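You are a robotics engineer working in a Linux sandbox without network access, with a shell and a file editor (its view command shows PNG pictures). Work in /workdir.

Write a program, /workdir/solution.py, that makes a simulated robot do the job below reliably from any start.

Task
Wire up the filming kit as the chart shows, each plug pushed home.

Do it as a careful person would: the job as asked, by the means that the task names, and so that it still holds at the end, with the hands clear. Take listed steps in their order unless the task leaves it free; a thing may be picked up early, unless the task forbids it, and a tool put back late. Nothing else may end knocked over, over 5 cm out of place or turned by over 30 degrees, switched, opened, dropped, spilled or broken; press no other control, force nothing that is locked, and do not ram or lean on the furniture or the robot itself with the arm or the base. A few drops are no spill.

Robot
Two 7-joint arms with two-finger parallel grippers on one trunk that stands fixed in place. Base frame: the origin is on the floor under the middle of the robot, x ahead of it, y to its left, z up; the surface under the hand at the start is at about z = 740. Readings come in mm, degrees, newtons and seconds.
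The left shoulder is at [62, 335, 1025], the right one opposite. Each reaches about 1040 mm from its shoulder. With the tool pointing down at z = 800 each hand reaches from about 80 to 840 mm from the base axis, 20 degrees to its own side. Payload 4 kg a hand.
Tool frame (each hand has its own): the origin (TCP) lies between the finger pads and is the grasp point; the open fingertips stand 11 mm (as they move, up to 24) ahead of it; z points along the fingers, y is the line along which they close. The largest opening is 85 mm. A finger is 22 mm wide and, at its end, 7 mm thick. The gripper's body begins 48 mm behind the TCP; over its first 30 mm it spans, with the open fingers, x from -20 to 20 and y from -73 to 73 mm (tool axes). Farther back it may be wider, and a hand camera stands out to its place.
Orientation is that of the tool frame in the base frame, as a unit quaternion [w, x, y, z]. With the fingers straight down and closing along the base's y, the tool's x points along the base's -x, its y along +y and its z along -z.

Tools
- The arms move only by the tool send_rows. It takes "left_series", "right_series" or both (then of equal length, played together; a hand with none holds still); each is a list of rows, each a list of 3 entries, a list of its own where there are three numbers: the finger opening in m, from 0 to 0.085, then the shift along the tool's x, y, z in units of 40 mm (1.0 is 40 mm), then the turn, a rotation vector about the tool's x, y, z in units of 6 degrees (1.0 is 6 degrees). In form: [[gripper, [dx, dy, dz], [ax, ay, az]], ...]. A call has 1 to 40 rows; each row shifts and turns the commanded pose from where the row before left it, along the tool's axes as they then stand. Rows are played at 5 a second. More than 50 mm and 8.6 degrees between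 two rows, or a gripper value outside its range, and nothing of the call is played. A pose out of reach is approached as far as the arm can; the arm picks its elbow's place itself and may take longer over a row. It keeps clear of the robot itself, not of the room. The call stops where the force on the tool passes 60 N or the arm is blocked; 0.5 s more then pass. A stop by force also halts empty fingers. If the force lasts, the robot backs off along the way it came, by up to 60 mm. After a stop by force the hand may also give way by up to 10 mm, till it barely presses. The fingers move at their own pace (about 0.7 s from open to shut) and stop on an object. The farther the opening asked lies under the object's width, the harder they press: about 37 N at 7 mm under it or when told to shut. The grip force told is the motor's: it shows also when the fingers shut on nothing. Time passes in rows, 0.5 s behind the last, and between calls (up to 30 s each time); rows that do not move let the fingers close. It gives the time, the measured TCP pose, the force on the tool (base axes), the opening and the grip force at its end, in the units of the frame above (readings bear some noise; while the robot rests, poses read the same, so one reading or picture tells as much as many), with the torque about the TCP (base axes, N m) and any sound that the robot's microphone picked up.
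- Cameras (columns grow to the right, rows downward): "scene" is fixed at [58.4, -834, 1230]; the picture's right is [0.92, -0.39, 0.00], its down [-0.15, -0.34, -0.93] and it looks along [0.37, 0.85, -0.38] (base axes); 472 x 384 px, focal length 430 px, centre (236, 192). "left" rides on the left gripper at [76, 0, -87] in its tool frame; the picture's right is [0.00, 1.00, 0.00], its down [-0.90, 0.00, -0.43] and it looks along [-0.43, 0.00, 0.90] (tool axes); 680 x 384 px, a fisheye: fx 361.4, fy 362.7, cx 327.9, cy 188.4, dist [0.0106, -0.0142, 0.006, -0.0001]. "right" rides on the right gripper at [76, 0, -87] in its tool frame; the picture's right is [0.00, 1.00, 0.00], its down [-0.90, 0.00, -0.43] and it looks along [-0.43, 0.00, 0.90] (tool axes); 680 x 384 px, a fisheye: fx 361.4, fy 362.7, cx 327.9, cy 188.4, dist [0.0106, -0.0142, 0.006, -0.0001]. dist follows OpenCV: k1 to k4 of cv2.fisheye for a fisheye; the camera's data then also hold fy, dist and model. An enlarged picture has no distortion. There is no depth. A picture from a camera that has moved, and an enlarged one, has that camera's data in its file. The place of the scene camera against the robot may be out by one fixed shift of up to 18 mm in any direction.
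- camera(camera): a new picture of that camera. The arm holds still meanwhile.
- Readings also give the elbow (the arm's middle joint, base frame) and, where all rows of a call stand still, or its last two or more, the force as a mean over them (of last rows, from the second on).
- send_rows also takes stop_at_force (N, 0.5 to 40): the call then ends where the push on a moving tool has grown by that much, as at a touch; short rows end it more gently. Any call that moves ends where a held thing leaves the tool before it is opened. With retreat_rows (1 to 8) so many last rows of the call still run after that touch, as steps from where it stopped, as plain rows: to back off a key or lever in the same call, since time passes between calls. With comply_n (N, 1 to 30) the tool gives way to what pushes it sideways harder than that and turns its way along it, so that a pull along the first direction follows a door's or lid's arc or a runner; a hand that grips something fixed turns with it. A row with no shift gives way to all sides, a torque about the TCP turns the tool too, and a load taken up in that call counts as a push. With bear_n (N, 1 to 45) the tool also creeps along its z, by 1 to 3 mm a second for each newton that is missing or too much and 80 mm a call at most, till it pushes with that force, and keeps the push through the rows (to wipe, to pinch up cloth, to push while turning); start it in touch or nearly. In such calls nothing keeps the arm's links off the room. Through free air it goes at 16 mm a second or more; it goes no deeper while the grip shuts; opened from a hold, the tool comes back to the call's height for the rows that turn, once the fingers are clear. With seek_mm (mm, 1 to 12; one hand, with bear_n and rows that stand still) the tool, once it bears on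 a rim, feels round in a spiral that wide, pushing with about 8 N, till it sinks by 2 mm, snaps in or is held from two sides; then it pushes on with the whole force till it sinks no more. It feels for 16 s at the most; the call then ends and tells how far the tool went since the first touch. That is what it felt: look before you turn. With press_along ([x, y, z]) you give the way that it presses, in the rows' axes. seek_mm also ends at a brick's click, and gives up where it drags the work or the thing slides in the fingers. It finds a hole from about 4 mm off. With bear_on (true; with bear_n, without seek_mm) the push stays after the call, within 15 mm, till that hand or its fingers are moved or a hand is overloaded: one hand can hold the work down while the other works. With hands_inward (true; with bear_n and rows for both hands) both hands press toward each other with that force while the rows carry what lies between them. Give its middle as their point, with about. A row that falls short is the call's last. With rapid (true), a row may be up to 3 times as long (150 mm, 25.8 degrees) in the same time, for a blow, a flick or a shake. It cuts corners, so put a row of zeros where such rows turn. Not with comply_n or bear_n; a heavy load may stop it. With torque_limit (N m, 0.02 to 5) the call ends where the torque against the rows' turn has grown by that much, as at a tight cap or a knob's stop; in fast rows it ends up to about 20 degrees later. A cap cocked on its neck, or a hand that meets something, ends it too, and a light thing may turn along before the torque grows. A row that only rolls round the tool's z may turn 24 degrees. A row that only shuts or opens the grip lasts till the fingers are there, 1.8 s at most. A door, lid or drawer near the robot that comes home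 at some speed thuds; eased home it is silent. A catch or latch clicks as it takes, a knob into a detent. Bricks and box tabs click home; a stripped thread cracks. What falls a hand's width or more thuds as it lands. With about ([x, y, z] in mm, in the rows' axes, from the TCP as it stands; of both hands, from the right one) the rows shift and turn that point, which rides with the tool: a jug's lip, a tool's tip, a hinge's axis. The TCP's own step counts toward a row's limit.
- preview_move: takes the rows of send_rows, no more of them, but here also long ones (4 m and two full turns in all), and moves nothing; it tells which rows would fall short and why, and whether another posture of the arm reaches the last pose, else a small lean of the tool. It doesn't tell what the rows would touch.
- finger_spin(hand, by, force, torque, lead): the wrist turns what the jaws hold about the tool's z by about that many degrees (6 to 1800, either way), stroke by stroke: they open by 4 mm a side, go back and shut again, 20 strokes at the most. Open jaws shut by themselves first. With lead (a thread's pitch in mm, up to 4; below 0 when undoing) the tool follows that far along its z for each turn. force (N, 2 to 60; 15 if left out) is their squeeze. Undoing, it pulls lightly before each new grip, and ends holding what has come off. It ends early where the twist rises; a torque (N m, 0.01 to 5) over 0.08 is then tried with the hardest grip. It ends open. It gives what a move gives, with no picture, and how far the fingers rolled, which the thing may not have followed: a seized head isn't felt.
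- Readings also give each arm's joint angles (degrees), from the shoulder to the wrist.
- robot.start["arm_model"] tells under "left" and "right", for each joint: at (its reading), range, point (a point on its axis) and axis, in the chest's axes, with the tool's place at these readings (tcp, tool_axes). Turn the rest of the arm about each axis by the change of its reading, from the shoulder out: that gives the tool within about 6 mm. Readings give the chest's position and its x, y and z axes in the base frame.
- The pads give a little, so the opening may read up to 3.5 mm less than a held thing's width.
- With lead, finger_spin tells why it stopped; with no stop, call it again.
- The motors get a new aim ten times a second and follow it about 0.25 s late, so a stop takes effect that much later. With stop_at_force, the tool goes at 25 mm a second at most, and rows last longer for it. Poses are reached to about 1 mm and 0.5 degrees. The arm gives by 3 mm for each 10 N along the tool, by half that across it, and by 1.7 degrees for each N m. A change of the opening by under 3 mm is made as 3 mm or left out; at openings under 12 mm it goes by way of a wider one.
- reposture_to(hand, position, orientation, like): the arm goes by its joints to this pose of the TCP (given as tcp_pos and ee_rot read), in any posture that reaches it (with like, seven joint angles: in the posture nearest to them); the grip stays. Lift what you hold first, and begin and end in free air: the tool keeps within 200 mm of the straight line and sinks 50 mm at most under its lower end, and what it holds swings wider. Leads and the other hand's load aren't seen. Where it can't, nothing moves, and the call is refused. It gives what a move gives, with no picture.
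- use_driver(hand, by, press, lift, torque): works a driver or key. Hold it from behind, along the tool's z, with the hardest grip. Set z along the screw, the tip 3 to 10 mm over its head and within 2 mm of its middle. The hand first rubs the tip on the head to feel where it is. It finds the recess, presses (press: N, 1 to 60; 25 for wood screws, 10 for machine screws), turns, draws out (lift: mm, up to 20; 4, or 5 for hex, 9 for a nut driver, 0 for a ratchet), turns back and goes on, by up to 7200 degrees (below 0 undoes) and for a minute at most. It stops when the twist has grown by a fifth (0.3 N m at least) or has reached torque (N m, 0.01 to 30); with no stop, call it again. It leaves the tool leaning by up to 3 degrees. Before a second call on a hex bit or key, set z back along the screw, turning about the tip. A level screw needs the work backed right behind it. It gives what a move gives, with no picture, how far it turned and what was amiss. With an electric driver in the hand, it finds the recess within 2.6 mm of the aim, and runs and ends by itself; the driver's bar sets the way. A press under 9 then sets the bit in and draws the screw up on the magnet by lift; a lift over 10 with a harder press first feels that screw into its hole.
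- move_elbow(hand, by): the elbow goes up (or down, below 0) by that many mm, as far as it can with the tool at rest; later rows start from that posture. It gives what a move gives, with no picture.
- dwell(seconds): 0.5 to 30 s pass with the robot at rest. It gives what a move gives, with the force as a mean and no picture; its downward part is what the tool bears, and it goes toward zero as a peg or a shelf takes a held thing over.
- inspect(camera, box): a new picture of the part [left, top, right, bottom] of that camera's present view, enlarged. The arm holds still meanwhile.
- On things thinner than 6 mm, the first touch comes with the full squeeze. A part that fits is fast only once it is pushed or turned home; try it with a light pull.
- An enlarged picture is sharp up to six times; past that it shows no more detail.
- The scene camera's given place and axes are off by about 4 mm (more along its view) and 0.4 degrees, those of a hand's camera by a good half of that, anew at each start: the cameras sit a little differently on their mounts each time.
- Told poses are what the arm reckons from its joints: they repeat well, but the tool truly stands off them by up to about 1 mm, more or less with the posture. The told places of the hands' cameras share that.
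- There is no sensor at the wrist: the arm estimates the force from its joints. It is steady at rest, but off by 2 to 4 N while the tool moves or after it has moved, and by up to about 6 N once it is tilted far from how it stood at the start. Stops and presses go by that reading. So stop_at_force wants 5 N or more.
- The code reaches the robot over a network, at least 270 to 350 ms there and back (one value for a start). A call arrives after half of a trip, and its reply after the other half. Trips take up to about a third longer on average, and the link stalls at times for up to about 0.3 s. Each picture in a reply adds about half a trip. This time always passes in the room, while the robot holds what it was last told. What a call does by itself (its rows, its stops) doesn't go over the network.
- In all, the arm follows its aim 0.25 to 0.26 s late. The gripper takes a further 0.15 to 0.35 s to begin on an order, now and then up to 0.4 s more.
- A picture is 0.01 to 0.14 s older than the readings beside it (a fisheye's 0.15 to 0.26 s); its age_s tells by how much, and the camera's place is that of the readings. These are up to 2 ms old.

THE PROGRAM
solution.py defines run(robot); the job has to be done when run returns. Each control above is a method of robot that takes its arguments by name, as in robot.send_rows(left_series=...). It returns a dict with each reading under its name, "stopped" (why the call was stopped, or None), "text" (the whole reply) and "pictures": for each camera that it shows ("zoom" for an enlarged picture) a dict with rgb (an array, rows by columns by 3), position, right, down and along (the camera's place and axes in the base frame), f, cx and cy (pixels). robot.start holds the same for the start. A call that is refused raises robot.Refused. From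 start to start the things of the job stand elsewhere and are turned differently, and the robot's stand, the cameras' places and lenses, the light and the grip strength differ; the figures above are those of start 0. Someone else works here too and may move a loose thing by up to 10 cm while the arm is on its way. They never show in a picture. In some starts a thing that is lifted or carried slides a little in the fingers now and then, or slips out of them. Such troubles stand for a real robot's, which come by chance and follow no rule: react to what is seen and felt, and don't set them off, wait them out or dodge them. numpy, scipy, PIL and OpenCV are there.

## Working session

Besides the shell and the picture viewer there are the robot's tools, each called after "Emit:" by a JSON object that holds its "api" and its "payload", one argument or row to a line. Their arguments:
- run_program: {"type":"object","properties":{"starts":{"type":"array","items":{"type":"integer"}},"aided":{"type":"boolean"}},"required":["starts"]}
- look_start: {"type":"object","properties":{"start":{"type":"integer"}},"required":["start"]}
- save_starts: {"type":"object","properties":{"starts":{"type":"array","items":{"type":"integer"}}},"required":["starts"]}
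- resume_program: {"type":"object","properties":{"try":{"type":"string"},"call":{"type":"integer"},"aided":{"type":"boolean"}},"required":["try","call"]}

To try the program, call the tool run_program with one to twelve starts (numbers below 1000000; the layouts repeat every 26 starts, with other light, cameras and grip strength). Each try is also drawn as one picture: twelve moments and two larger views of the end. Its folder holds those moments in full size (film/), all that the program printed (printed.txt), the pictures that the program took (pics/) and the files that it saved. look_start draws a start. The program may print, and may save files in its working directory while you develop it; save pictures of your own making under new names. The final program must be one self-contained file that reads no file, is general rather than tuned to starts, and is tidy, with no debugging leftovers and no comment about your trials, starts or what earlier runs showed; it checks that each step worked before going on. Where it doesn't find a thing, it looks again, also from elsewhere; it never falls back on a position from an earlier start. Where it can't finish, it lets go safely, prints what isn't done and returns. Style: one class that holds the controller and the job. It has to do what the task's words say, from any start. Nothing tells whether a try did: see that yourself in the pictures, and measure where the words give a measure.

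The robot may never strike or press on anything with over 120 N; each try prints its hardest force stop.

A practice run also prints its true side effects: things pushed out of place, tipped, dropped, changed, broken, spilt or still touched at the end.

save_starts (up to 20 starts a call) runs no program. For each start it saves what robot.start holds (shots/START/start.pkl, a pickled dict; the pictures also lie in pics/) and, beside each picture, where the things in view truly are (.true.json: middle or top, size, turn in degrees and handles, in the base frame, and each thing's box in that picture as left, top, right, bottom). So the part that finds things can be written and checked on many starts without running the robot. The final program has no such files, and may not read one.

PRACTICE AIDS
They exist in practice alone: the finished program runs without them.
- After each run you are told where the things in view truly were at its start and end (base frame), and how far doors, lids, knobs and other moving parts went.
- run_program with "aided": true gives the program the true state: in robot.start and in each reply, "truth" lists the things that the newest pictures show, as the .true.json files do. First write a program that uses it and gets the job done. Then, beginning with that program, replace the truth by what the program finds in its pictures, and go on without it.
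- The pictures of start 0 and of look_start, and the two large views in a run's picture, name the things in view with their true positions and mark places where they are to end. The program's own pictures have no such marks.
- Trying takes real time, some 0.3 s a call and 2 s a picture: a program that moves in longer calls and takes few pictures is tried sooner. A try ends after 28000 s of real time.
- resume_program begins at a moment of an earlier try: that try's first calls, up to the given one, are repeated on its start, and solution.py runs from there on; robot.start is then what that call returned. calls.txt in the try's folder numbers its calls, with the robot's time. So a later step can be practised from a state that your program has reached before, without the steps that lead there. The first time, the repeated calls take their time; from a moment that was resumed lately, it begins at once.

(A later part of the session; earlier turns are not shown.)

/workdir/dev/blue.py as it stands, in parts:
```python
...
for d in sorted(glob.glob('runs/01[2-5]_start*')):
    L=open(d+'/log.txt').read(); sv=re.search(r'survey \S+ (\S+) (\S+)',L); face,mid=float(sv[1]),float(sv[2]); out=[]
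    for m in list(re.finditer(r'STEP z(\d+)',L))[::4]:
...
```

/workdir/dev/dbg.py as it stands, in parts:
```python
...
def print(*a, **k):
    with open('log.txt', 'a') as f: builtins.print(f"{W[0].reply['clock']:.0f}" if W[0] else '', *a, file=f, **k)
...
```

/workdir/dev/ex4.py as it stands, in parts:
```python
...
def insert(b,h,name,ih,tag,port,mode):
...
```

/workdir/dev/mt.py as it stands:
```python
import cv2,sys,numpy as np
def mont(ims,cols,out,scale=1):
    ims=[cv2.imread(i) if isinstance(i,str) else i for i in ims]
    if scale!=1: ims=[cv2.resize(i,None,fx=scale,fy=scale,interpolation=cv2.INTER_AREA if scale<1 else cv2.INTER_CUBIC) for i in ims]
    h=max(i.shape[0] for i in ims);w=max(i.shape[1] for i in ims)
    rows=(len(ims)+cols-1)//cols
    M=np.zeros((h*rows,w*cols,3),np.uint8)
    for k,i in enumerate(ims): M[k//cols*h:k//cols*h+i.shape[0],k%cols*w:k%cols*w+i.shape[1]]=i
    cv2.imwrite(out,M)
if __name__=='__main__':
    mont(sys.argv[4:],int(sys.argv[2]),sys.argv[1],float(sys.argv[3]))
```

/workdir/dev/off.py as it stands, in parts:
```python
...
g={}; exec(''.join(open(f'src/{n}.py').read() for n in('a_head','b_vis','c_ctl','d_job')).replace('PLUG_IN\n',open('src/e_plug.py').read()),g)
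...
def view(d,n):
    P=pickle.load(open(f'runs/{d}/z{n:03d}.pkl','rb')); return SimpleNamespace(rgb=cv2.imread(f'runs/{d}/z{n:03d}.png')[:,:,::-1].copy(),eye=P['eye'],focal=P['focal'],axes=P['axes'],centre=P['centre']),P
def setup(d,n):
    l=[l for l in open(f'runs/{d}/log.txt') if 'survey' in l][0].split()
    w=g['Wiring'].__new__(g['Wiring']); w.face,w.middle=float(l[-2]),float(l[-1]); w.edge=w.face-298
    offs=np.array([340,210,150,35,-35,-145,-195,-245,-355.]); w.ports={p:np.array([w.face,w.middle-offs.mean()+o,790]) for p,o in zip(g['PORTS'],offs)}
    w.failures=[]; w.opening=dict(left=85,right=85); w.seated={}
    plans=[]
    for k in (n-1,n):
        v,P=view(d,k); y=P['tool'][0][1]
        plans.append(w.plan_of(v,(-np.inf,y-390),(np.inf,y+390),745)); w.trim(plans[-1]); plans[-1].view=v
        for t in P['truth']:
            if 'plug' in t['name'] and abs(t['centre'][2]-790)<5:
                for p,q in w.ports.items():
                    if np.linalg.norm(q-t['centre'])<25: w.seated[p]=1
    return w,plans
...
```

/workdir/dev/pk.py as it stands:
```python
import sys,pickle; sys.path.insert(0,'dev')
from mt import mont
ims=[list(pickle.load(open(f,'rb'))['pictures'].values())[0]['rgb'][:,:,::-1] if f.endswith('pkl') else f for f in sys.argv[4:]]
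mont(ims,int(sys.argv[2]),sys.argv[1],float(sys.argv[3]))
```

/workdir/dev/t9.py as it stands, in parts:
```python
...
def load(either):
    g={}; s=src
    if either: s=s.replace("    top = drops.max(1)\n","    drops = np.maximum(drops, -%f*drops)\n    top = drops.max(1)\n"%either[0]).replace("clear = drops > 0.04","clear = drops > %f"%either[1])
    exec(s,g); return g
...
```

```bash
cd /workdir && cut -c1-230 runs/017_start22/log.txt | grep -v "push\|lined" | sed -n '60,170p'
```

```text
609   close z45 [ 393.2 -106.7  746. ] [-81.7   0.    0. ] sh 0.86 T[ 393. -104.  747.] -81 88
628   down w 12.2 yaw -97 open 32 cost 23 sq False [-0.2 -0.6  0.3]  [   8.   65.  -62.  100. -114.  -40.    2.] 54
628   set_down w 12.2 [395.1 -95.8 771.3] -97 -> [444.7 -61.5 767.9] -50
650 STEP z47 c271 (63, 'take_plug', 'red', array([444., -73., 746.]), 'left') edge 251.5
650   take left head -53 score 0.90 None
663   close z49 [446.4 -73.8 746. ] [-51.6   0.    0. ] sh 0.91 T[445. -71. 747.] -51 88
683   SHORT left [444.8 -63.  771.6] -82 [445.  -62.9 772.1] -81 [   6.   60.  -55.  101. -116.  -35.   -9.] stopped in row 3 (left hand): the held thing left the tool; the commanded pose is now the measured one [0.0, 1.0, -1.5] 4
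685   down w 0.0 yaw -82 open 39 cost 25 sq False [-0.2 -0.1 -0.6] stopped in row 1 (left hand): the held thing left the tool; the commanded pose is now the measured one [   6.   60.  -56.  101. -116.  -35.   -9.] 46
685 Setback: the fingers shut on nothing.
685   let_go [445.4 -62.7 775.9] 0.0
688 Setback: it has to be tried anew.
696 STEP z51 c294 (89, 'drag_out', 'red', array([445., -79., 746.]), None) edge 251.0
696   strand 100 [445. -79.] [545.7  74.8] [556.9 226.1]
722   down w 2.7 yaw 111 open 14 cost 2 sq False [ 0.1 -0.3 -0.3]  [  -8.   60.  -57.  106. -133.  -38.   43.] 47
722   set_down w 2.7 [420.4 -34.6 771.2] 111 -> [417.4  25.6 771.1] 111
745 STEP z54 c314 (65, 'take_plug', 'yellow', array([469.,  34., 746.]), 'right') edge 251.5
745   take right head 90 score 0.92 RECEIVER OUT
754   port z55 [ 553.5 -348.   790. ] [ 4.2 -0.1  0. ]
761   close z57 [469.9  32.1 746. ] [86.9  0.   0. ] sh 0.85 T[471.9  34.  746. ] 87 90
778   down w 11.8 yaw 87 open 26 cost 0 sq True [-0.2 -0.4  0.5]  [   1.   59.  -52.  100. -127.  -33.   12.] 43
778   inhand z58 w 11.8 [-9.5  1.9 27. ] d [6.8 2.  0. ] [ 0.3 -2.5  0. ] sh 0.90 [468.1  39.  749.1] T[469.9  34.  750. ] 87 90
807   inhand z59 w 11.8 [-9.5  2.7 27. ] d [-0.1  0.9  0. ] [0.2 1.  0. ] sh 0.90 [ 499.1 -346.5  789.9] T[ 495. -349.  790.] 1 90
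839   gap RECEIVER OUT 0.1 z60 T[ 535. -350.  790.] 0 90
848 STEP z62 c360 (71, 'take_plug', 'red', array([404., -27., 746.]), 'left') edge 251.5
848   take left head -82 score 0.98 None
860   close z64 [406.6 -28.4 749.3] [-78.1  12.7   0. ] sh 0.94 T[406. -26. 749.] -75 77
876   down w 12.2 yaw -78 open 21 cost 11 sq False [-0.5  0.4 -0.7]  [  18.   46.  -13.  126. -126.   25.   -3.] 10
876   set_down w 12.2 [405.4 -21.  769.9] -78 -> [445.2  -9.9 777.8] -58
897 STEP z66 c382 (89, 'drag_out', 'red', array([389., -32., 746.]), None) edge 252.0
897   strand 96 [389. -32.] [545.9  70.8] [555.2 208.4]
916 Setback: the fingers met something.
918 Setback: it has to be tried anew.
926 STEP z69 c393 (192, 'drag_out', 'yellow', array([375., -26., 746.]), None) edge 251.5
926   strand 97 [375. -26.] [ 403.7 -274.6] [ 555.3 -356.8]
953   down w 2.7 yaw -81 open 18 cost 0 sq False [ 0.1 -0.7 -0.2]  [  17.   51.  -43.  109. -119.  -23.  -17.] 33
953   set_down w 2.7 [381.3 -77.1 771.2] -81 -> [ 391.  -136.6  771.1] -81
975 STEP z72 c414 (142, 'take_plug', 'red', array([391., -26., 746.]), 'left') edge 251.5
975   take left head -82 score 0.94 LIGHT POWER
984   port z73 [548.3 344.6 790. ] [-0.9  1.8  0. ]
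991   close z75 [390.5 -33.6 749.4] [-87.1  12.9  -0. ] sh 0.98 T[390. -32. 749.] -82 76
1007   down w 12.2 yaw -87 open 26 cost 0 sq True [ 0.4  0.3 -0.1]  [   6.   52.  -48.  113. -118.  -23.   -6.] 37
1007   inhand z76 w 12.2 [-0.6  0.9 19.5] d [-3.9  1.4 -0.9] [-0.3 -2.1  0. ] sh 0.84 [391.  -29.5 753.3] T[391. -32. 753.] -82 76
1037   inhand z77 w 12.2 [-1.4  0.5 20.1] d [ 0.9 -0.5 -0. ] [-0.4  0.8  0. ] sh 0.95 [500.1 344.  789.8] T[502. 344. 791.] 0 89
1070   gap LIGHT POWER 1.19 z78 T[535. 345. 791.] 1 87
1079 STEP z80 c460 (156, 'take_plug', 'yellow', array([386., -61., 746.]), 'right') edge 251.5
1079   take right head 105 score 0.99 CAMERA MIC
1087   port z81 [ 552.6 -187.7  790. ] [ 3.3 -0.9  0. ]
1095   close z83 [383.6 -73.8 750.9] [99. 19.  0.] sh 0.82 T[384.7 -68.  750. ] -81 71
1111   down w 11.8 yaw 99 open 26 cost 0 sq True [ 0.3 -0.6 -0.1]  [ -18.   60.  -64.  120. -113.  -35.   13.] 52
1111   inhand z84 w 11.8 [-9.6  2.  21.2] d [4.4 1.8 1.5] [ 0.1 -1.3  0. ] sh 0.83 [381.1 -69.  755.4] T[382.6 -67.  754. ] -78 72
1122   inhand z85 w 12.2 [-8.2  2.4 20. ] d [-1.9  0.4  0.1] [-0.   0.5  0. ] sh 0.79 [ 497.  -186.9  790.2] T[ 500. -190.  789.] -179 91
1158   gap CAMERA MIC 0.45 z86 T[ 539. -190.  789.] -180 91
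1167 STEP z88 c508 (262, 'take_plug', 'blue', array([416.,  73., 746.]), 'left') edge 251.5
1167   take left head -90 score 0.98 MONITOR VIDEO
1176   port z89 [547.3 -30.1 790. ] [-2.  -3.9  0. ]
1183   close z91 [416.6  71.1 746. ] [-95.7   0.    0. ] sh 0.69 T[417.   72.5 746. ] -95 90
1200   down w 21.3 yaw -96 open 35 cost 0 sq True [ 0.  -0.2  0.3]  [ -19.   65.  -68.  115. -111.  -41.   12.] 58
1200   inhand z92 w 21.3 [ 0.6  0.4 23.1] d [-3.5  0.5 -0. ] [-0.7 -0.2 -0. ] sh 0.77 [417.5  74.7 750. ] T[416.9  72.5 750. ] -96 90
1211   inhand z93 w 21.3 [ 0.1  0.8 23.3] d [ 0.6  0.4 -0. ] [-0.3 -1.8 -0.4] sh 0.76 [498.3 -29.9 790.3] T[501.5 -30.  790. ] 0 93
1239   gap MONITOR VIDEO 1.36 z94 T[534.5 -30.  790. ] 0 91
1248 STEP z96 c551 (251, 'drag_out', 'blue', array([547., -78., 746.]), None) edge 251.5
1248   strand 108 [547. -78.] [374.7  63.9] [553.8  14. ]
1258 Setback: the cable is not where it was seen.
1260 Setback: it has to be tried anew.
1268 STEP z99 c559 (326, 'drag_out', 'blue', array([548., -79., 746.]), None) edge 252.0
1268   strand 115 [548. -79.] [362.9  23.3] [556.  -46.5]
1294   down w 1.9 yaw -5 open 18 cost 6 sq False [ 0.5 -0.2  0.1]  [  16.   54.  -49.  111.  -97.  -54. -121.] 38
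1294   set_down w 1.9 [445.8 -31.5 771. ] -5 -> [313.1  28.4 771.1] -5
1298   SHORT right [313.1  28.4 796.1] -5 [452.4 -34.  822. ] -5 [  13.   48.  -54.  109. -105.  -56. -113.] stopped in row 2 (right hand): the force on the tool changed by as much as was asked; the commanded pose now lies on the 
1298 Setback: the carry ended early (stopped in row 2 (right hand): the force on the tool changed by as much as was asked; the commanded pose now lies on the row's line, as far along as the tool got).
1298   let_go [452.4 -34.  822. ] 1.9
1302 Setback: it has to be tried anew.
1309 STEP z102 c579 (392, 'take_plug', 'white', array([383. , 195. , 744.5]), 'left') edge 251.0
1309   take left head -90 score 0.97 MONITOR POWER
1317   port z103 [547.   39.8 790. ] [-2.3 -3.8  0. ]
1324   close z105 [382.8 191.3 744.5] [-93.4   0.    0. ] sh 0.73 T[381.9 193.3 744. ] -93 90
1343   down w 14.1 yaw -108 open 34 cost 26 sq False [-0.1  0.4 -0.1]  [ -41.   76.  -82.  122. -109.  -59.   34.] 76
1343   set_down w 14.1 [386.  201.9 771.4] -108 -> [409.6 141.9 767.5] -84
1366 STEP z107 c606 (391, 'take_plug', 'white', array([410. , 133. , 744.5]), 'left') edge 251.5
1366   take left head -82 score 0.96 MONITOR POWER
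1370   port z107 [547.   39.8 790. ] [-2.3 -3.8  0. ]
1377   close z109 [410.7 131.  744.5] [-86.1   0.    0. ] sh 0.79 T[410.2 132.3 744. ] -85 90
1394   down w 14.1 yaw -86 open 28 cost 0 sq True [0.2 0.3 0.1]  [ -30.   66.  -72.  123. -102.  -43.   -0.] 62
1394   inhand z110 w 14.1 [ 0.2  0.8 24.6] d [-3.1  1.   0. ] [-0.3 -0.1 -0.1] sh 0.85 [411.3 134.5 748.7] T[411.1 132.3 749. ] -86 90
1406   inhand z111 w 14.1 [-1.1  0.5 25.1] d [ 1.5 -0.3 -0. ] [-0.2 -0.2 -0. ] sh 0.85 [502.9  39.6 790.6] T[504.8  40.  791. ] 0 90
1438   gap MONITOR POWER 1.08 z112 T[534.8  40.  791. ] 0 88
1448 STEP z114 c649 (380, 'drag_out', 'white', array([488. , 175. , 744.5]), None) edge 251.5
1448   strand 7 [488. 175.] [460.2 196.3] [447.6 204.4]
1448 Setback: the white cable can't be taken either.
1448 Setback: it has to be tried anew.
1453 STEP z116 c653 (407, 'drag_out', 'blue', array([553., -79., 746.]), None) edge 251.0
1453   strand 115 [553. -79.] [386.2  51.6] [555.6 -67.9]
1463 Setback: the cable is not where it was seen.
1465 Setback: it has to be tried anew.
1472 STEP z119 c661 (455, 'drag_out', 'white', array([488. , 175. , 744.5]), None) edge 252.0
1472   strand 103 [488. 175.] [326.7 112.7] [553.9  10.2]
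1502   down w 2.7 yaw -174 open 31 cost 82 sq False [-0.6 -0.3  0. ]  [ -26.   78.  -82.  112. -119.  -78.   94.] 76
1502   set_down w 2.7 [348.2 201.1 770.9] -174 -> [295.8  51.2 771.1] -174
1532 Not done: no plug is home in CAMERA VIDEO, BATTERY SCREEN.
```

```bash
cd /workdir && grep -h -B5 "shut on nothing" runs/017_*/log.txt | grep -v "port z" | cut -c1-250; echo; grep -h -B5 -A3 "caught on" runs/017_*/log.txt | cut -c1-330
```

```text
790 STEP z60 c346 (307, 'take_plug', 'blue', array([360., 116., 746.]), 'left') edge 200.0
790   take left head -112 score 0.80 None
800   close z62 [361.8 117.7 746. ] [-111.6    0.     0. ] sh 0.79 T[360.8 114.5 746. ] -112 90
819   SHORT left [363.3 128.4 771.9] -97 [363.1 128.7 772.2] -97 [ -21.   52.  -55.  128. -117.  -23.   17.] stopped in row 3 (left hand): the held thing left the tool; the commanded pose is now the measured one [0.8, 1.3, 0.4] 41 clock: 818.6 left_t
820   down w 0.0 yaw -97 open 41 cost 15 sq False [ 0.2 -0.3  0.3]  [ -21.   52.  -55.  128. -117.  -23.   17.] 41
820 Setback: the fingers shut on nothing.
--
714   gap CAMERA VIDEO 1.31 z55 T[534.5 -90.  789. ] 0 92
724 STEP z57 c315 (306, 'take_plug', 'blue', array([408., 131., 746.]), 'left') edge 252.5
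724   take left head -60 score 0.95 None
736   close z59 [407.6 131.  746. ] [-59.3   0.    0. ] sh 0.79 T[406.2 132.6 746. ] -60 90
756   down w 0.0 yaw -74 open 41 cost 14 sq False [-1.1 -1.2  1.8]  [ -13.   43.  -39.  128. -120.  -10.   -1.] 27
756 Setback: the fingers shut on nothing.
--
802   set_down w 21.1 [399.4 121.7 772. ] -65 -> [448.7 112.3 768.6] -75
824 STEP z65 c363 (319, 'take_plug', 'blue', array([410.,  75., 746.]), 'right') edge 252.5
824   take right head -82 score 0.92 None
836   close z67 [410.4  77.1 746. ] [-84.   0.   0.] sh 0.68 T[410.1  77.5 746. ] -84 90
859   down w 2.8 yaw -39 open 64 cost 31 sq False [0.  0.1 0.3]  [  52.   64.  -35.   79. -113.  -81. -148.] 32
859 Setback: the fingers shut on nothing.
--
431 STEP z31 c174 (63, 'take_plug', 'red', array([ 410., -141.,  746.]), 'right') edge 251.5
431   take right head -60 score 0.95 None
444   close z33 [ 408.2 -140.4  747.1] [-63.6   4.    0. ] sh 0.88 T[ 408. -144.  747.] -64 86
461   SHORT right [ 400.3 -132.4  772.1] -49 [ 400.4 -132.2  772.3] -49 [  12.   52.  -51.  117. -107.  -62. -158.] stopped in row 3 (right hand): the held thing left the tool; the commanded pose is now the measured one [-1.9, -2.8, 0.9] 39 clock: 46
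462   down w 0.0 yaw -49 open 27 cost 21 sq False [-0.6 -0.3  0.5]  [  12.   52.  -51.  117. -107.  -62. -158.] 38
462 Setback: the fingers shut on nothing.
--
650 STEP z47 c271 (63, 'take_plug', 'red', array([444., -73., 746.]), 'left') edge 251.5
650   take left head -53 score 0.90 None
663   close z49 [446.4 -73.8 746. ] [-51.6   0.    0. ] sh 0.91 T[445. -71. 747.] -51 88
683   SHORT left [444.8 -63.  771.6] -82 [445.  -62.9 772.1] -81 [   6.   60.  -55.  101. -116.  -35.   -9.] stopped in row 3 (left hand): the held thing left the tool; the commanded pose is now the measured one [0.0, 1.0, -1.5] 46 clock: 683.3 left_
685   down w 0.0 yaw -82 open 39 cost 25 sq False [-0.2 -0.1 -0.6] stopped in row 1 (left hand): the held thing left the tool; the commanded pose is now the measured one [   6.   60.  -56.  101. -116.  -35.   -9.] 46
685 Setback: the fingers shut on nothing.
--
754 STEP z66 c364 (399, 'take_plug', 'white', array([287. , 193. , 744.5]), 'left') edge 250.0
754   take left head -82 score 0.94 MONITOR POWER
770   close z69 [296.5 195.2 744.5] [-81.4   0.    0. ] sh 0.75 T[292.3 191.3 744. ] -81 90
796   down w 2.7 yaw -111 open 42 cost 8 sq True [0.  0.  0.4]  [ -42.   75.  -84.  136. -104.  -56.   22.] 76
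796 Setback: the fingers shut on nothing.

147 STEP z12 c50 (28, 'drag_out', 'red', array([357.1, 356.9, 742. ]), None) edge 351.5
147   strand 60 [357.1 356.9] [503.7 388. ] [646. 414.]
171   down w 2.0 yaw 14 open 18 cost 0 sq False [-0.2 -0.5  0.4]  [ -43.   53.  -60.  139.  -71.  -50. -114.] 45
171   hoist
179   SHORT left [501.2 592.8 796.4] 14 [488.4 353.6 932. ] 14 [ -54.   36.  -80.  118. -118.  -54.  -71.] stopped in row 6 (left hand): the force on the tool changed by as much as was asked; the commanded pose now lies on the row's line, as far along as the tool got [5.4, 2.9, -6.8] 42 clock: 179.3 left_tcp_pos: [488.4, 353.6, 
179 Setback: the cable caught on something.
179 Setback: it has to be tried anew.
186   SHORT left [ 482.8  290.4 1090. ] 0 [ 479.8  288.  1092.4] 0 [ -39.   38.  -87.   79. -141.  -97.  -42.] None [1.5, 0.6, -1.6] 54 clock: 186.2 left_tcp_pos: [479.8, 288.0, 1092.4] left_ee_rot: [0.001, 0.003, 1.0, 0.001] left_ft_force: [1.5, 0.6, -1.6] left_wrist_torque: [-0.02, 0.22, -0.05] left_width: 84.8 left_gripper_fo
189   reposture left [ 419.7  299.6 1130. ] 44
--
288   strand 60 [357.1 351.5] [503.4 384.4] [646. 406.]
314   down w 2.4 yaw -170 open 18 cost 6 sq False [-0.4  0.4  0.2]  [ -47.   82.  -86.  106. -115.  -92.  112.] 83
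314   hoist
314   no route left [ 511.2  342.8 1016.1] -170 [501.2 592.8 796.1] -170
325   SHORT left [501.2 532.8 796.1] -170 [494.5 345.8 974.7] -170 [ -36.   59.  -82.   72. -137. -106.  132.] stopped in row 8 (left hand): the force on the tool changed by as much as was asked; the commanded pose now lies on the row's line, as far along as the tool got [4.8, 3.0, -6.7] 67 clock: 324.9 left_tcp_pos: [494.5, 345
325 Setback: the cable caught on something.
325 Setback: it has to be tried anew.
335   SHORT left [ 516.4  296.3 1090. ] 0 [ 513.   294.8 1092.6] 0 [ -24.   25.  -47.   73. -162.  -88.  -20.] None [0.5, 0.2, 0.1] 24 clock: 335.4 left_tcp_pos: [513.0, 294.8, 1092.6] left_ee_rot: [0.003, 0.003, 1.0, 0.0] left_ft_force: [0.5, 0.2, 0.1] left_wrist_torque: [0.02, 0.18, 0.04] left_width: 85.2 left_gripper_force: 0
340   reposture left [ 420.4  300.4 1129.8] 39
--
203 STEP z16 c74 (28, 'drag_out', 'red', array([254.1, 227.1, 742. ]), None) edge 252.5
203   strand 60 [254.1 227.1] [401.8 251.4] [545. 261.]
229   down w 2.5 yaw -169 open 18 cost 6 sq False [-0.3 -0.   0.4]  [ -33.   88.  -94.  119. -113.  -89.   82.] 92
229   hoist
241   SHORT left [400.1  65.5 796.2] -169 [388.4 292.2 945.7] -169 [ -40.   66. -100.   98. -135. -101.  105.] stopped in row 7 (left hand): the force on the tool changed by as much as was asked; the commanded pose now lies on the row's line, as far along as the tool got [3.5, -0.1, -8.4] 81 clock: 240.7 left_tcp_pos: [388.4, 29
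241 Setback: the cable caught on something.
241 Setback: it has to be tried anew.
249   SHORT left [ 402.3  207.5 1090. ] 0 [ 399.1  206.6 1092.5] 0 [ -31.   15.  -66.   90. -166.  -84.  -36.] None [-0.9, 1.4, -1.6] 19 clock: 248.8 left_tcp_pos: [399.1, 206.6, 1092.5] left_ee_rot: [0.003, -0.002, 1.0, 0.002] left_ft_force: [-0.9, 1.4, -1.6] left_wrist_torque: [-0.19, -0.08, -0.06] left_width: 85.2 left_grippe
252   reposture left [ 420.2  300.4 1129.7] 39
258 STEP z19 c91 (28, 'drag_out', 'red', array([253.8, 279.1, 742. ]), None) edge 252.5
258   strand 59 [253.8 279.1] [398.6 278.3] [543. 270.]
287   down w 3.1 yaw 168 open 24 cost 15 sq False [0.2 0.4 0.6]  [ -28.   87.  -83.  108. -125.  -97.  113.] 83
287   hoist
301   SHORT left [400.1  65.5 795.7] 167 [398.9 309.  984.6] 168 [ -27.   58.  -77.   79. -146. -116.  141.] stopped in row 8 (left hand): the force on the tool changed by as much as was asked; the commanded pose now lies on the row's line, as far along as the tool got [1.0, -1.5, -5.7] 62 clock: 300.9 left_tcp_pos: [398.9, 309.
301 Setback: the cable caught on something.
301 Setback: it has to be tried anew.
313 STEP z22 c112 (1, 'take_plug', 'red', array([288., 330., 746.]), 'left') edge 252.5
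313   take left head -165 score 0.94 LIGHT POWER
```

```bash
cd /workdir && python3 dev/pk.py v/a.png 4 0.5 runs/017_start18/z062.png runs/017_start20/z059.png runs/017_start20/z067.png runs/017_start22/z033.png runs/017_start22/z049.png runs/017_start23/z069.png runs/017_start1/z011.png runs/017_start1/z012.png runs/017_start1/z013.png runs/017_start20/z015.png runs/017_start20/z016.png runs/017_start20/z017.png; sed -n 346,368p runs/017_start18/calls.txt
```

```text
346 783.3 s send_rows
347 787.4 s send_rows
348 787.7 s inspect
349 790.5 s send_rows
350 790.8 s inspect
351 797.7 s send_rows
352 798.0 s inspect
353 800.3 s send_rows
354 800.6 s inspect
355 803.4 s send_rows
356 805.8 s send_rows
357 808.9 s send_rows
358 810.4 s send_rows
359 812.0 s send_rows
360 813.4 s send_rows
361 814.9 s send_rows
362 817.1 s send_rows
363 818.6 s send_rows
364 819.9 s send_rows
365 821.1 s send_rows
366 823.1 s send_rows
367 828.2 s send_rows
368 828.5 s inspect
```

View /workdir/v/a.png

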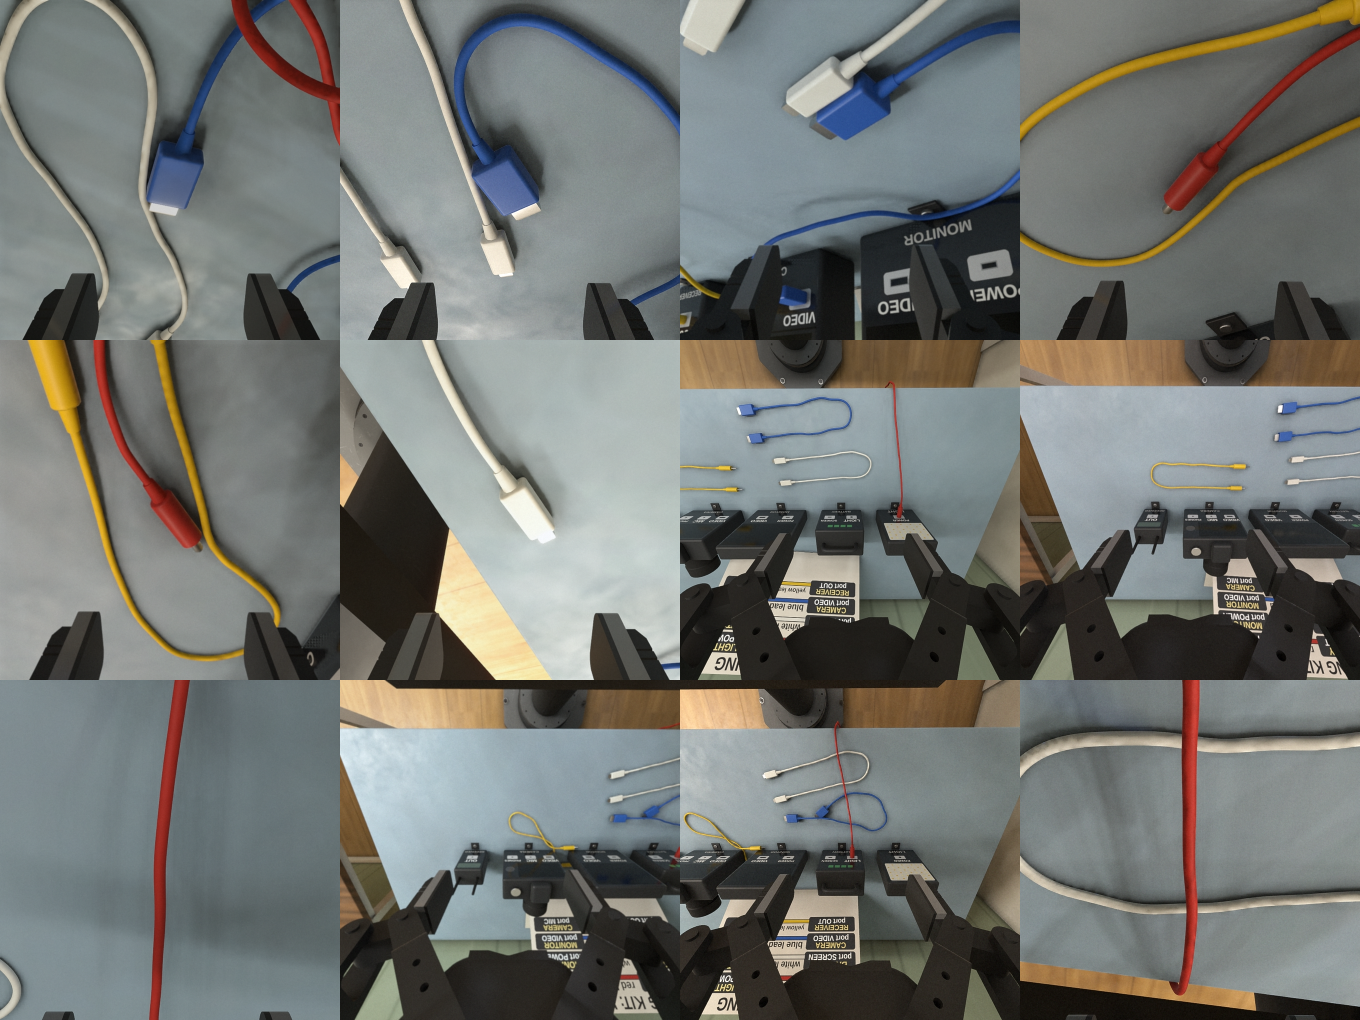

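```bash
cd /workdir && cat > solution.py <<'E'
import numpy as np, cv2
def run(robot):
    s=robot.start; hand=min(('left','right'),key=lambda h:s[h+'_tcp_pos'][2])
    from scipy.spatial.transform import Rotation
    q=s[hand+'_ee_rot']; R=Rotation.from_quat([*q[1:],q[0]]).as_matrix()
    print(s[hand+'_tcp_pos'], s[hand+'_width'], 'tilt',np.degrees(np.arccos(-R[2,2])))
    n=[0]
    def pic():
        r=robot.inspect(camera=hand,box=[200,100,460,360]); cv2.imwrite(f'a{n[0]}.png',r['pictures']['zoom']['rgb'][:,:,::-1]); n[0]+=1
    def go(w,d=(0,0,0),k=1):
        r=robot.send_rows(**{hand+'_series':[[w/1000,(R.T@np.array(d)/40).tolist(),[0,0,0]]]*k})
        print(round(w,1),r[hand+'_width'],r[hand+'_tcp_pos'],r[hand+'_ft_force'],r[hand+'_gripper_force'],(r['stopped'] or '')[:60]); pic(); return r[hand+'_width']
    pic(); o=w=s[hand+'_width']
    while o>max(0,w-1.5):
        o=o-4 if o>9 else 0; w=go(o)
    go(o,(0,0,1.34),3); go(0)
E
```

```text
(no output)
```

Emit:
{"api": "resume_program", "payload": {
  "try": "017_start18",
  "call": 357,
  "aided": true
}}

```text
start 18: the program ran to its end; ended at 829 s after 17 calls; force stops 0; side effects: fd blue lead a is still touched; picture: runs/018_start18/film.png
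truly, at the start (base frame, mm): red lead middle [334.0, -373.0, 744.0]; red plug middle [325.0, -235.0, 746.0], turned -8.0 degrees; red plug middle [384.0, -244.0, 746.0], turned -10.0 degrees; white lead middle [328.0, 94.0, 743.0]; white plug middle [279.0, -13.0, 744.0], turned 144.0 degrees; white plug middle [328.0, -48.0, 744.0], turned 144.0 degrees; blue lead middle [430.0, 230.0, 743.0]; blue plug middle [363.0, 116.0, 746.0], turned 153.0 degrees; blue plug middle [417.0, 89.0, 746.0], turned 153.0 degrees; yellow lead middle [387.0, -245.0, 743.0]; yellow plug middle [406.0, -106.0, 746.0], turned -20.0 degrees; yellow plug middle [463.0, -126.0, 746.0], turned -20.0 degrees; wiring chart middle [709.0, -27.0, 873.0], turned -93.0 degrees
truly, at the end (base frame, mm): red lead middle [431.0, 189.0, 765.0]; red plug middle [485.0, 165.0, 790.0], turned -90.0 degrees; red plug middle [485.0, 294.0, 790.0], turned -89.0 degrees; white lead middle [329.0, 96.0, 743.0]; white plug middle [279.0, -13.0, 744.0], turned 144.0 degrees; white plug middle [324.0, -46.0, 744.0], turned 145.0 degrees; blue lead middle [438.0, 70.0, 755.0]; blue plug middle [362.0, 112.0, 750.0], turned 173.0 degrees; blue plug middle [484.0, -80.0, 790.0], turned -90.0 degrees; yellow lead middle [370.0, -318.0, 766.0]; yellow plug middle [487.0, -400.0, 790.0], turned -91.0 degrees; yellow plug middle [487.0, -240.0, 790.0], turned -90.0 degrees; wiring chart middle [709.0, -27.0, 873.0], turned -93.0 degrees
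[362.8, 128.1, 768.2] 40.9 tilt 20.29525377201452
36.9 36.7 [363.0, 128.2, 768.5] [1.3, 1.5, 1.1] 0.0 
32.9 32.8 [363.0, 128.2, 768.5] [1.2, 1.3, 1.1] 0.1 
28.9 28.8 [363.0, 128.2, 768.5] [1.3, 1.4, 1.0] 0.1 
24.9 25.2 [362.9, 128.2, 768.6] [1.3, 1.3, 1.3] 0.1 
20.9 20.9 [362.7, 128.0, 768.8] [1.6, 1.1, 1.7] 3.6 
16.9 20.9 [362.3, 128.1, 768.8] [1.2, 1.3, 2.0] 19.5 
16.9 20.9 [362.6, 128.2, 771.9] [1.1, 0.8, 0.0] 19.8 
0 20.9 [362.4, 127.9, 773.0] [1.0, -0.1, 0.0] 34.8
```

```bash
cd /workdir && cat > solution.py <<'E'
import numpy as np, cv2
def run(robot):
    s=robot.start; hand=min(('left','right'),key=lambda h:s[h+'_tcp_pos'][2])
    print(s[hand+'_tcp_pos'], s[hand+'_width'], s[hand+'_gripper_force'], s['stopped'])
    r=robot.inspect(camera=hand,box=[200,100,460,360]); cv2.imwrite(f'a0.png',r['pictures']['zoom']['rgb'][:,:,::-1])
E
```

```text
(no output)
```

Emit:
{"api": "resume_program", "payload": {
  "try": "017_start18",
  "call": 362,
  "aided": true
}}

```text
start 18: the program ran to its end; ended at 820 s after 1 calls; force stops 0; side effects: fd blue lead a is still touched; fd white lead is still touched; picture: runs/019_start18/film.png
truly, at the start (base frame, mm): red lead middle [334.0, -373.0, 744.0]; red plug middle [325.0, -235.0, 746.0], turned -8.0 degrees; red plug middle [384.0, -244.0, 746.0], turned -10.0 degrees; white lead middle [328.0, 94.0, 743.0]; white plug middle [279.0, -13.0, 744.0], turned 144.0 degrees; white plug middle [328.0, -48.0, 744.0], turned 144.0 degrees; blue lead middle [430.0, 230.0, 743.0]; blue plug middle [363.0, 116.0, 746.0], turned 153.0 degrees; blue plug middle [417.0, 89.0, 746.0], turned 153.0 degrees; yellow lead middle [387.0, -245.0, 743.0]; yellow plug middle [406.0, -106.0, 746.0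], turned -20.0 degrees; yellow plug middle [463.0, -126.0, 746.0], turned -20.0 degrees; wiring chart middle [709.0, -27.0, 873.0], turned -93.0 degrees
truly, at the end (base frame, mm): red lead middle [431.0, 189.0, 765.0]; red plug middle [485.0, 165.0, 790.0], turned -90.0 degrees; red plug middle [485.0, 294.0, 790.0], turned -89.0 degrees; white lead middle [330.0, 95.0, 743.0]; white plug middle [279.0, -13.0, 744.0], turned 144.0 degrees; white plug middle [324.0, -46.0, 744.0], turned 142.0 degrees; blue lead middle [439.0, 70.0, 754.0]; blue plug middle [362.0, 113.0, 746.0], turned 173.0 degrees; blue plug middle [484.0, -80.0, 791.0], turned -90.0 degrees; yellow lead middle [370.0, -318.0, 766.0]; yellow plug middle [487.0, -400.0, 790.0], turned -91.0 degrees; yellow plug middle [487.0, -240.0, 790.0], turned -90.0 degrees; wiring chart middle [709.0, -27.0, 873.0], turned -93.0 degrees
[362.7, 128.1, 768.7] 20.9 3.6 None
```

```bash
cd /workdir && cat > dev/plans.py <<'E'
# top-down mosaics of the overviews of a run: plans.py run [first last]
import cv2,numpy as np,re,sys
sys.path.insert(0,'dev')
from off import g,view
ims=[]
for a in sys.argv[1:]:
    d,*r=a.split(':'); L=open(f'runs/{d}/log.txt').read(); sv=re.search(r'survey \S+ (\S+) (\S+)',L); face,mid=float(sv[1]),float(sv[2])
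    steps=list(re.finditer(r'(\d+) STEP z(\d+) c(\d+) (?:\(\S+ \'(\w+)\', \'(\w+)\', array\(\[\s*([-\d.]+)\s*,\s*([-\d.]+))?',L))
    if r: steps=[m for m in steps if int(r[0])<=int(m[1])<=int(r[1])]
    for m in steps:
        xs,ys=np.meshgrid(np.arange(face+40,face-320,-1.4),np.arange(mid+480,mid-480,-1.4),indexing='ij')
        out=np.zeros(xs.shape+(3,),np.uint8); n=int(m[2])
        for k in (n-1,n):
            v,P=view(d,k); px=np.float32(g['project'](v,np.dstack([xs,ys,np.full_like(xs,745)])))
            im=cv2.remap(v.rgb,px,None,cv2.INTER_LINEAR); mk=(ys>mid)==(P['hand']=='left'); out[mk]=im[mk][:,::-1]
        if m[4]: cv2.circle(out,(int((mid+480-float(m[7]))/1.4),int((face+40-float(m[6]))/1.4)),18,(0,255,0),1)
        cv2.putText(out,f'{d[4:]} t{m[1]} c{m[3]} {m[4]} {m[5]}',(5,235),0,0.5,(0,0,0),1); ims.append(out[:257,:685])
while len(ims)%2: ims.append(ims[0]*0)
cv2.imwrite('v/a.png',np.vstack([np.hstack(ims[i:i+2]) for i in range(0,len(ims),2)])); print(len(ims))
E
python3 dev/plans.py 017_start22:0:600 017_start22:1160:1460
```

```text
18
```

View /workdir/v/a.png

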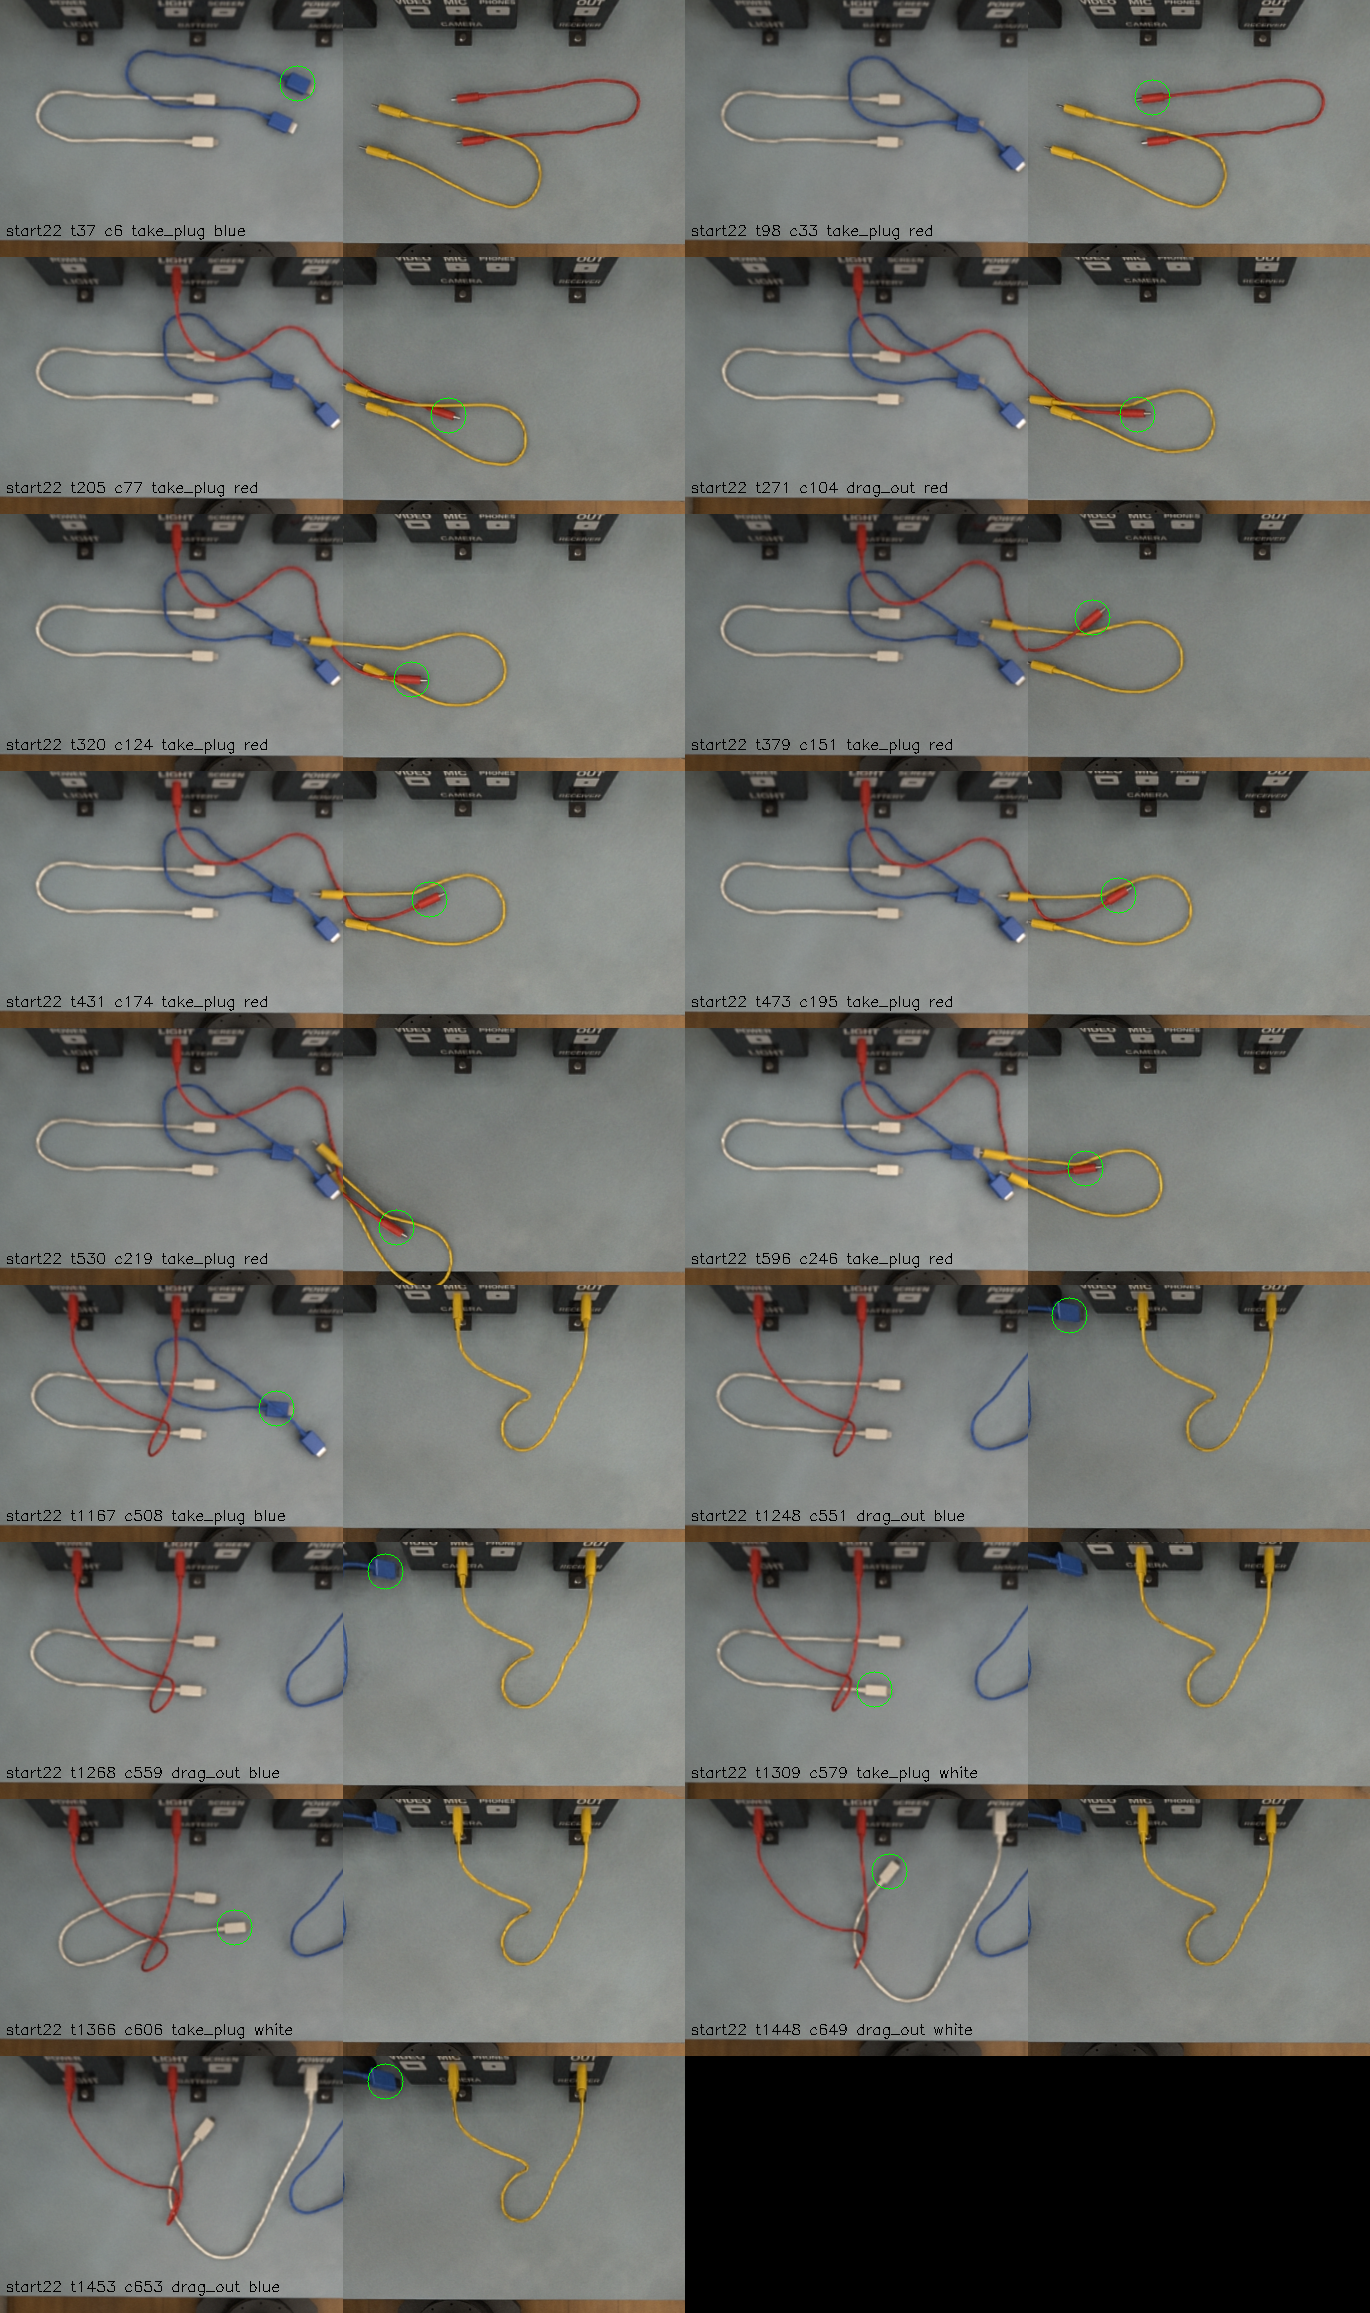

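```bash
cd /workdir && R=runs/017_start22; python3 - <<'E'
import cv2,numpy as np
R='runs/017_start22/'
ims=[cv2.imread(R+f'z{n:03d}.png') for n in (95,96,101,102)]
out=[]
for im in ims: print(im.shape)
a=[cv2.resize(im[170:400,:340] if i in(0,3) else im[170:400,340:],None,fx=2,fy=2) for i,im in enumerate(ims)]
b=[cv2.imread(R+f'z{n:03d}.png') for n in (94,97,100,117)]
b=[cv2.resize(x,(340,340)) for x in b]
import pickle
print([pickle.load(open(R+f'z{n:03d}.pkl','rb'))['hand'] for n in (95,96,101,102)])
def crop(n):
    P=pickle.load(open(R+f'z{n:03d}.pkl','rb')); im=cv2.imread(R+f'z{n:03d}.png')
    return cv2.resize(im[150:380,:340] if P['hand']=='left' else im[150:380,340:],None,fx=2,fy=2)
cv2.imwrite('v/a.png',np.vstack([np.hstack([crop(95),crop(96)]),np.hstack([crop(101),crop(102)]),np.hstack(b)]))
E
```

```text
(680, 680, 3)
(680, 680, 3)
(680, 680, 3)
(680, 680, 3)
['left', 'right', 'right', 'left']
```

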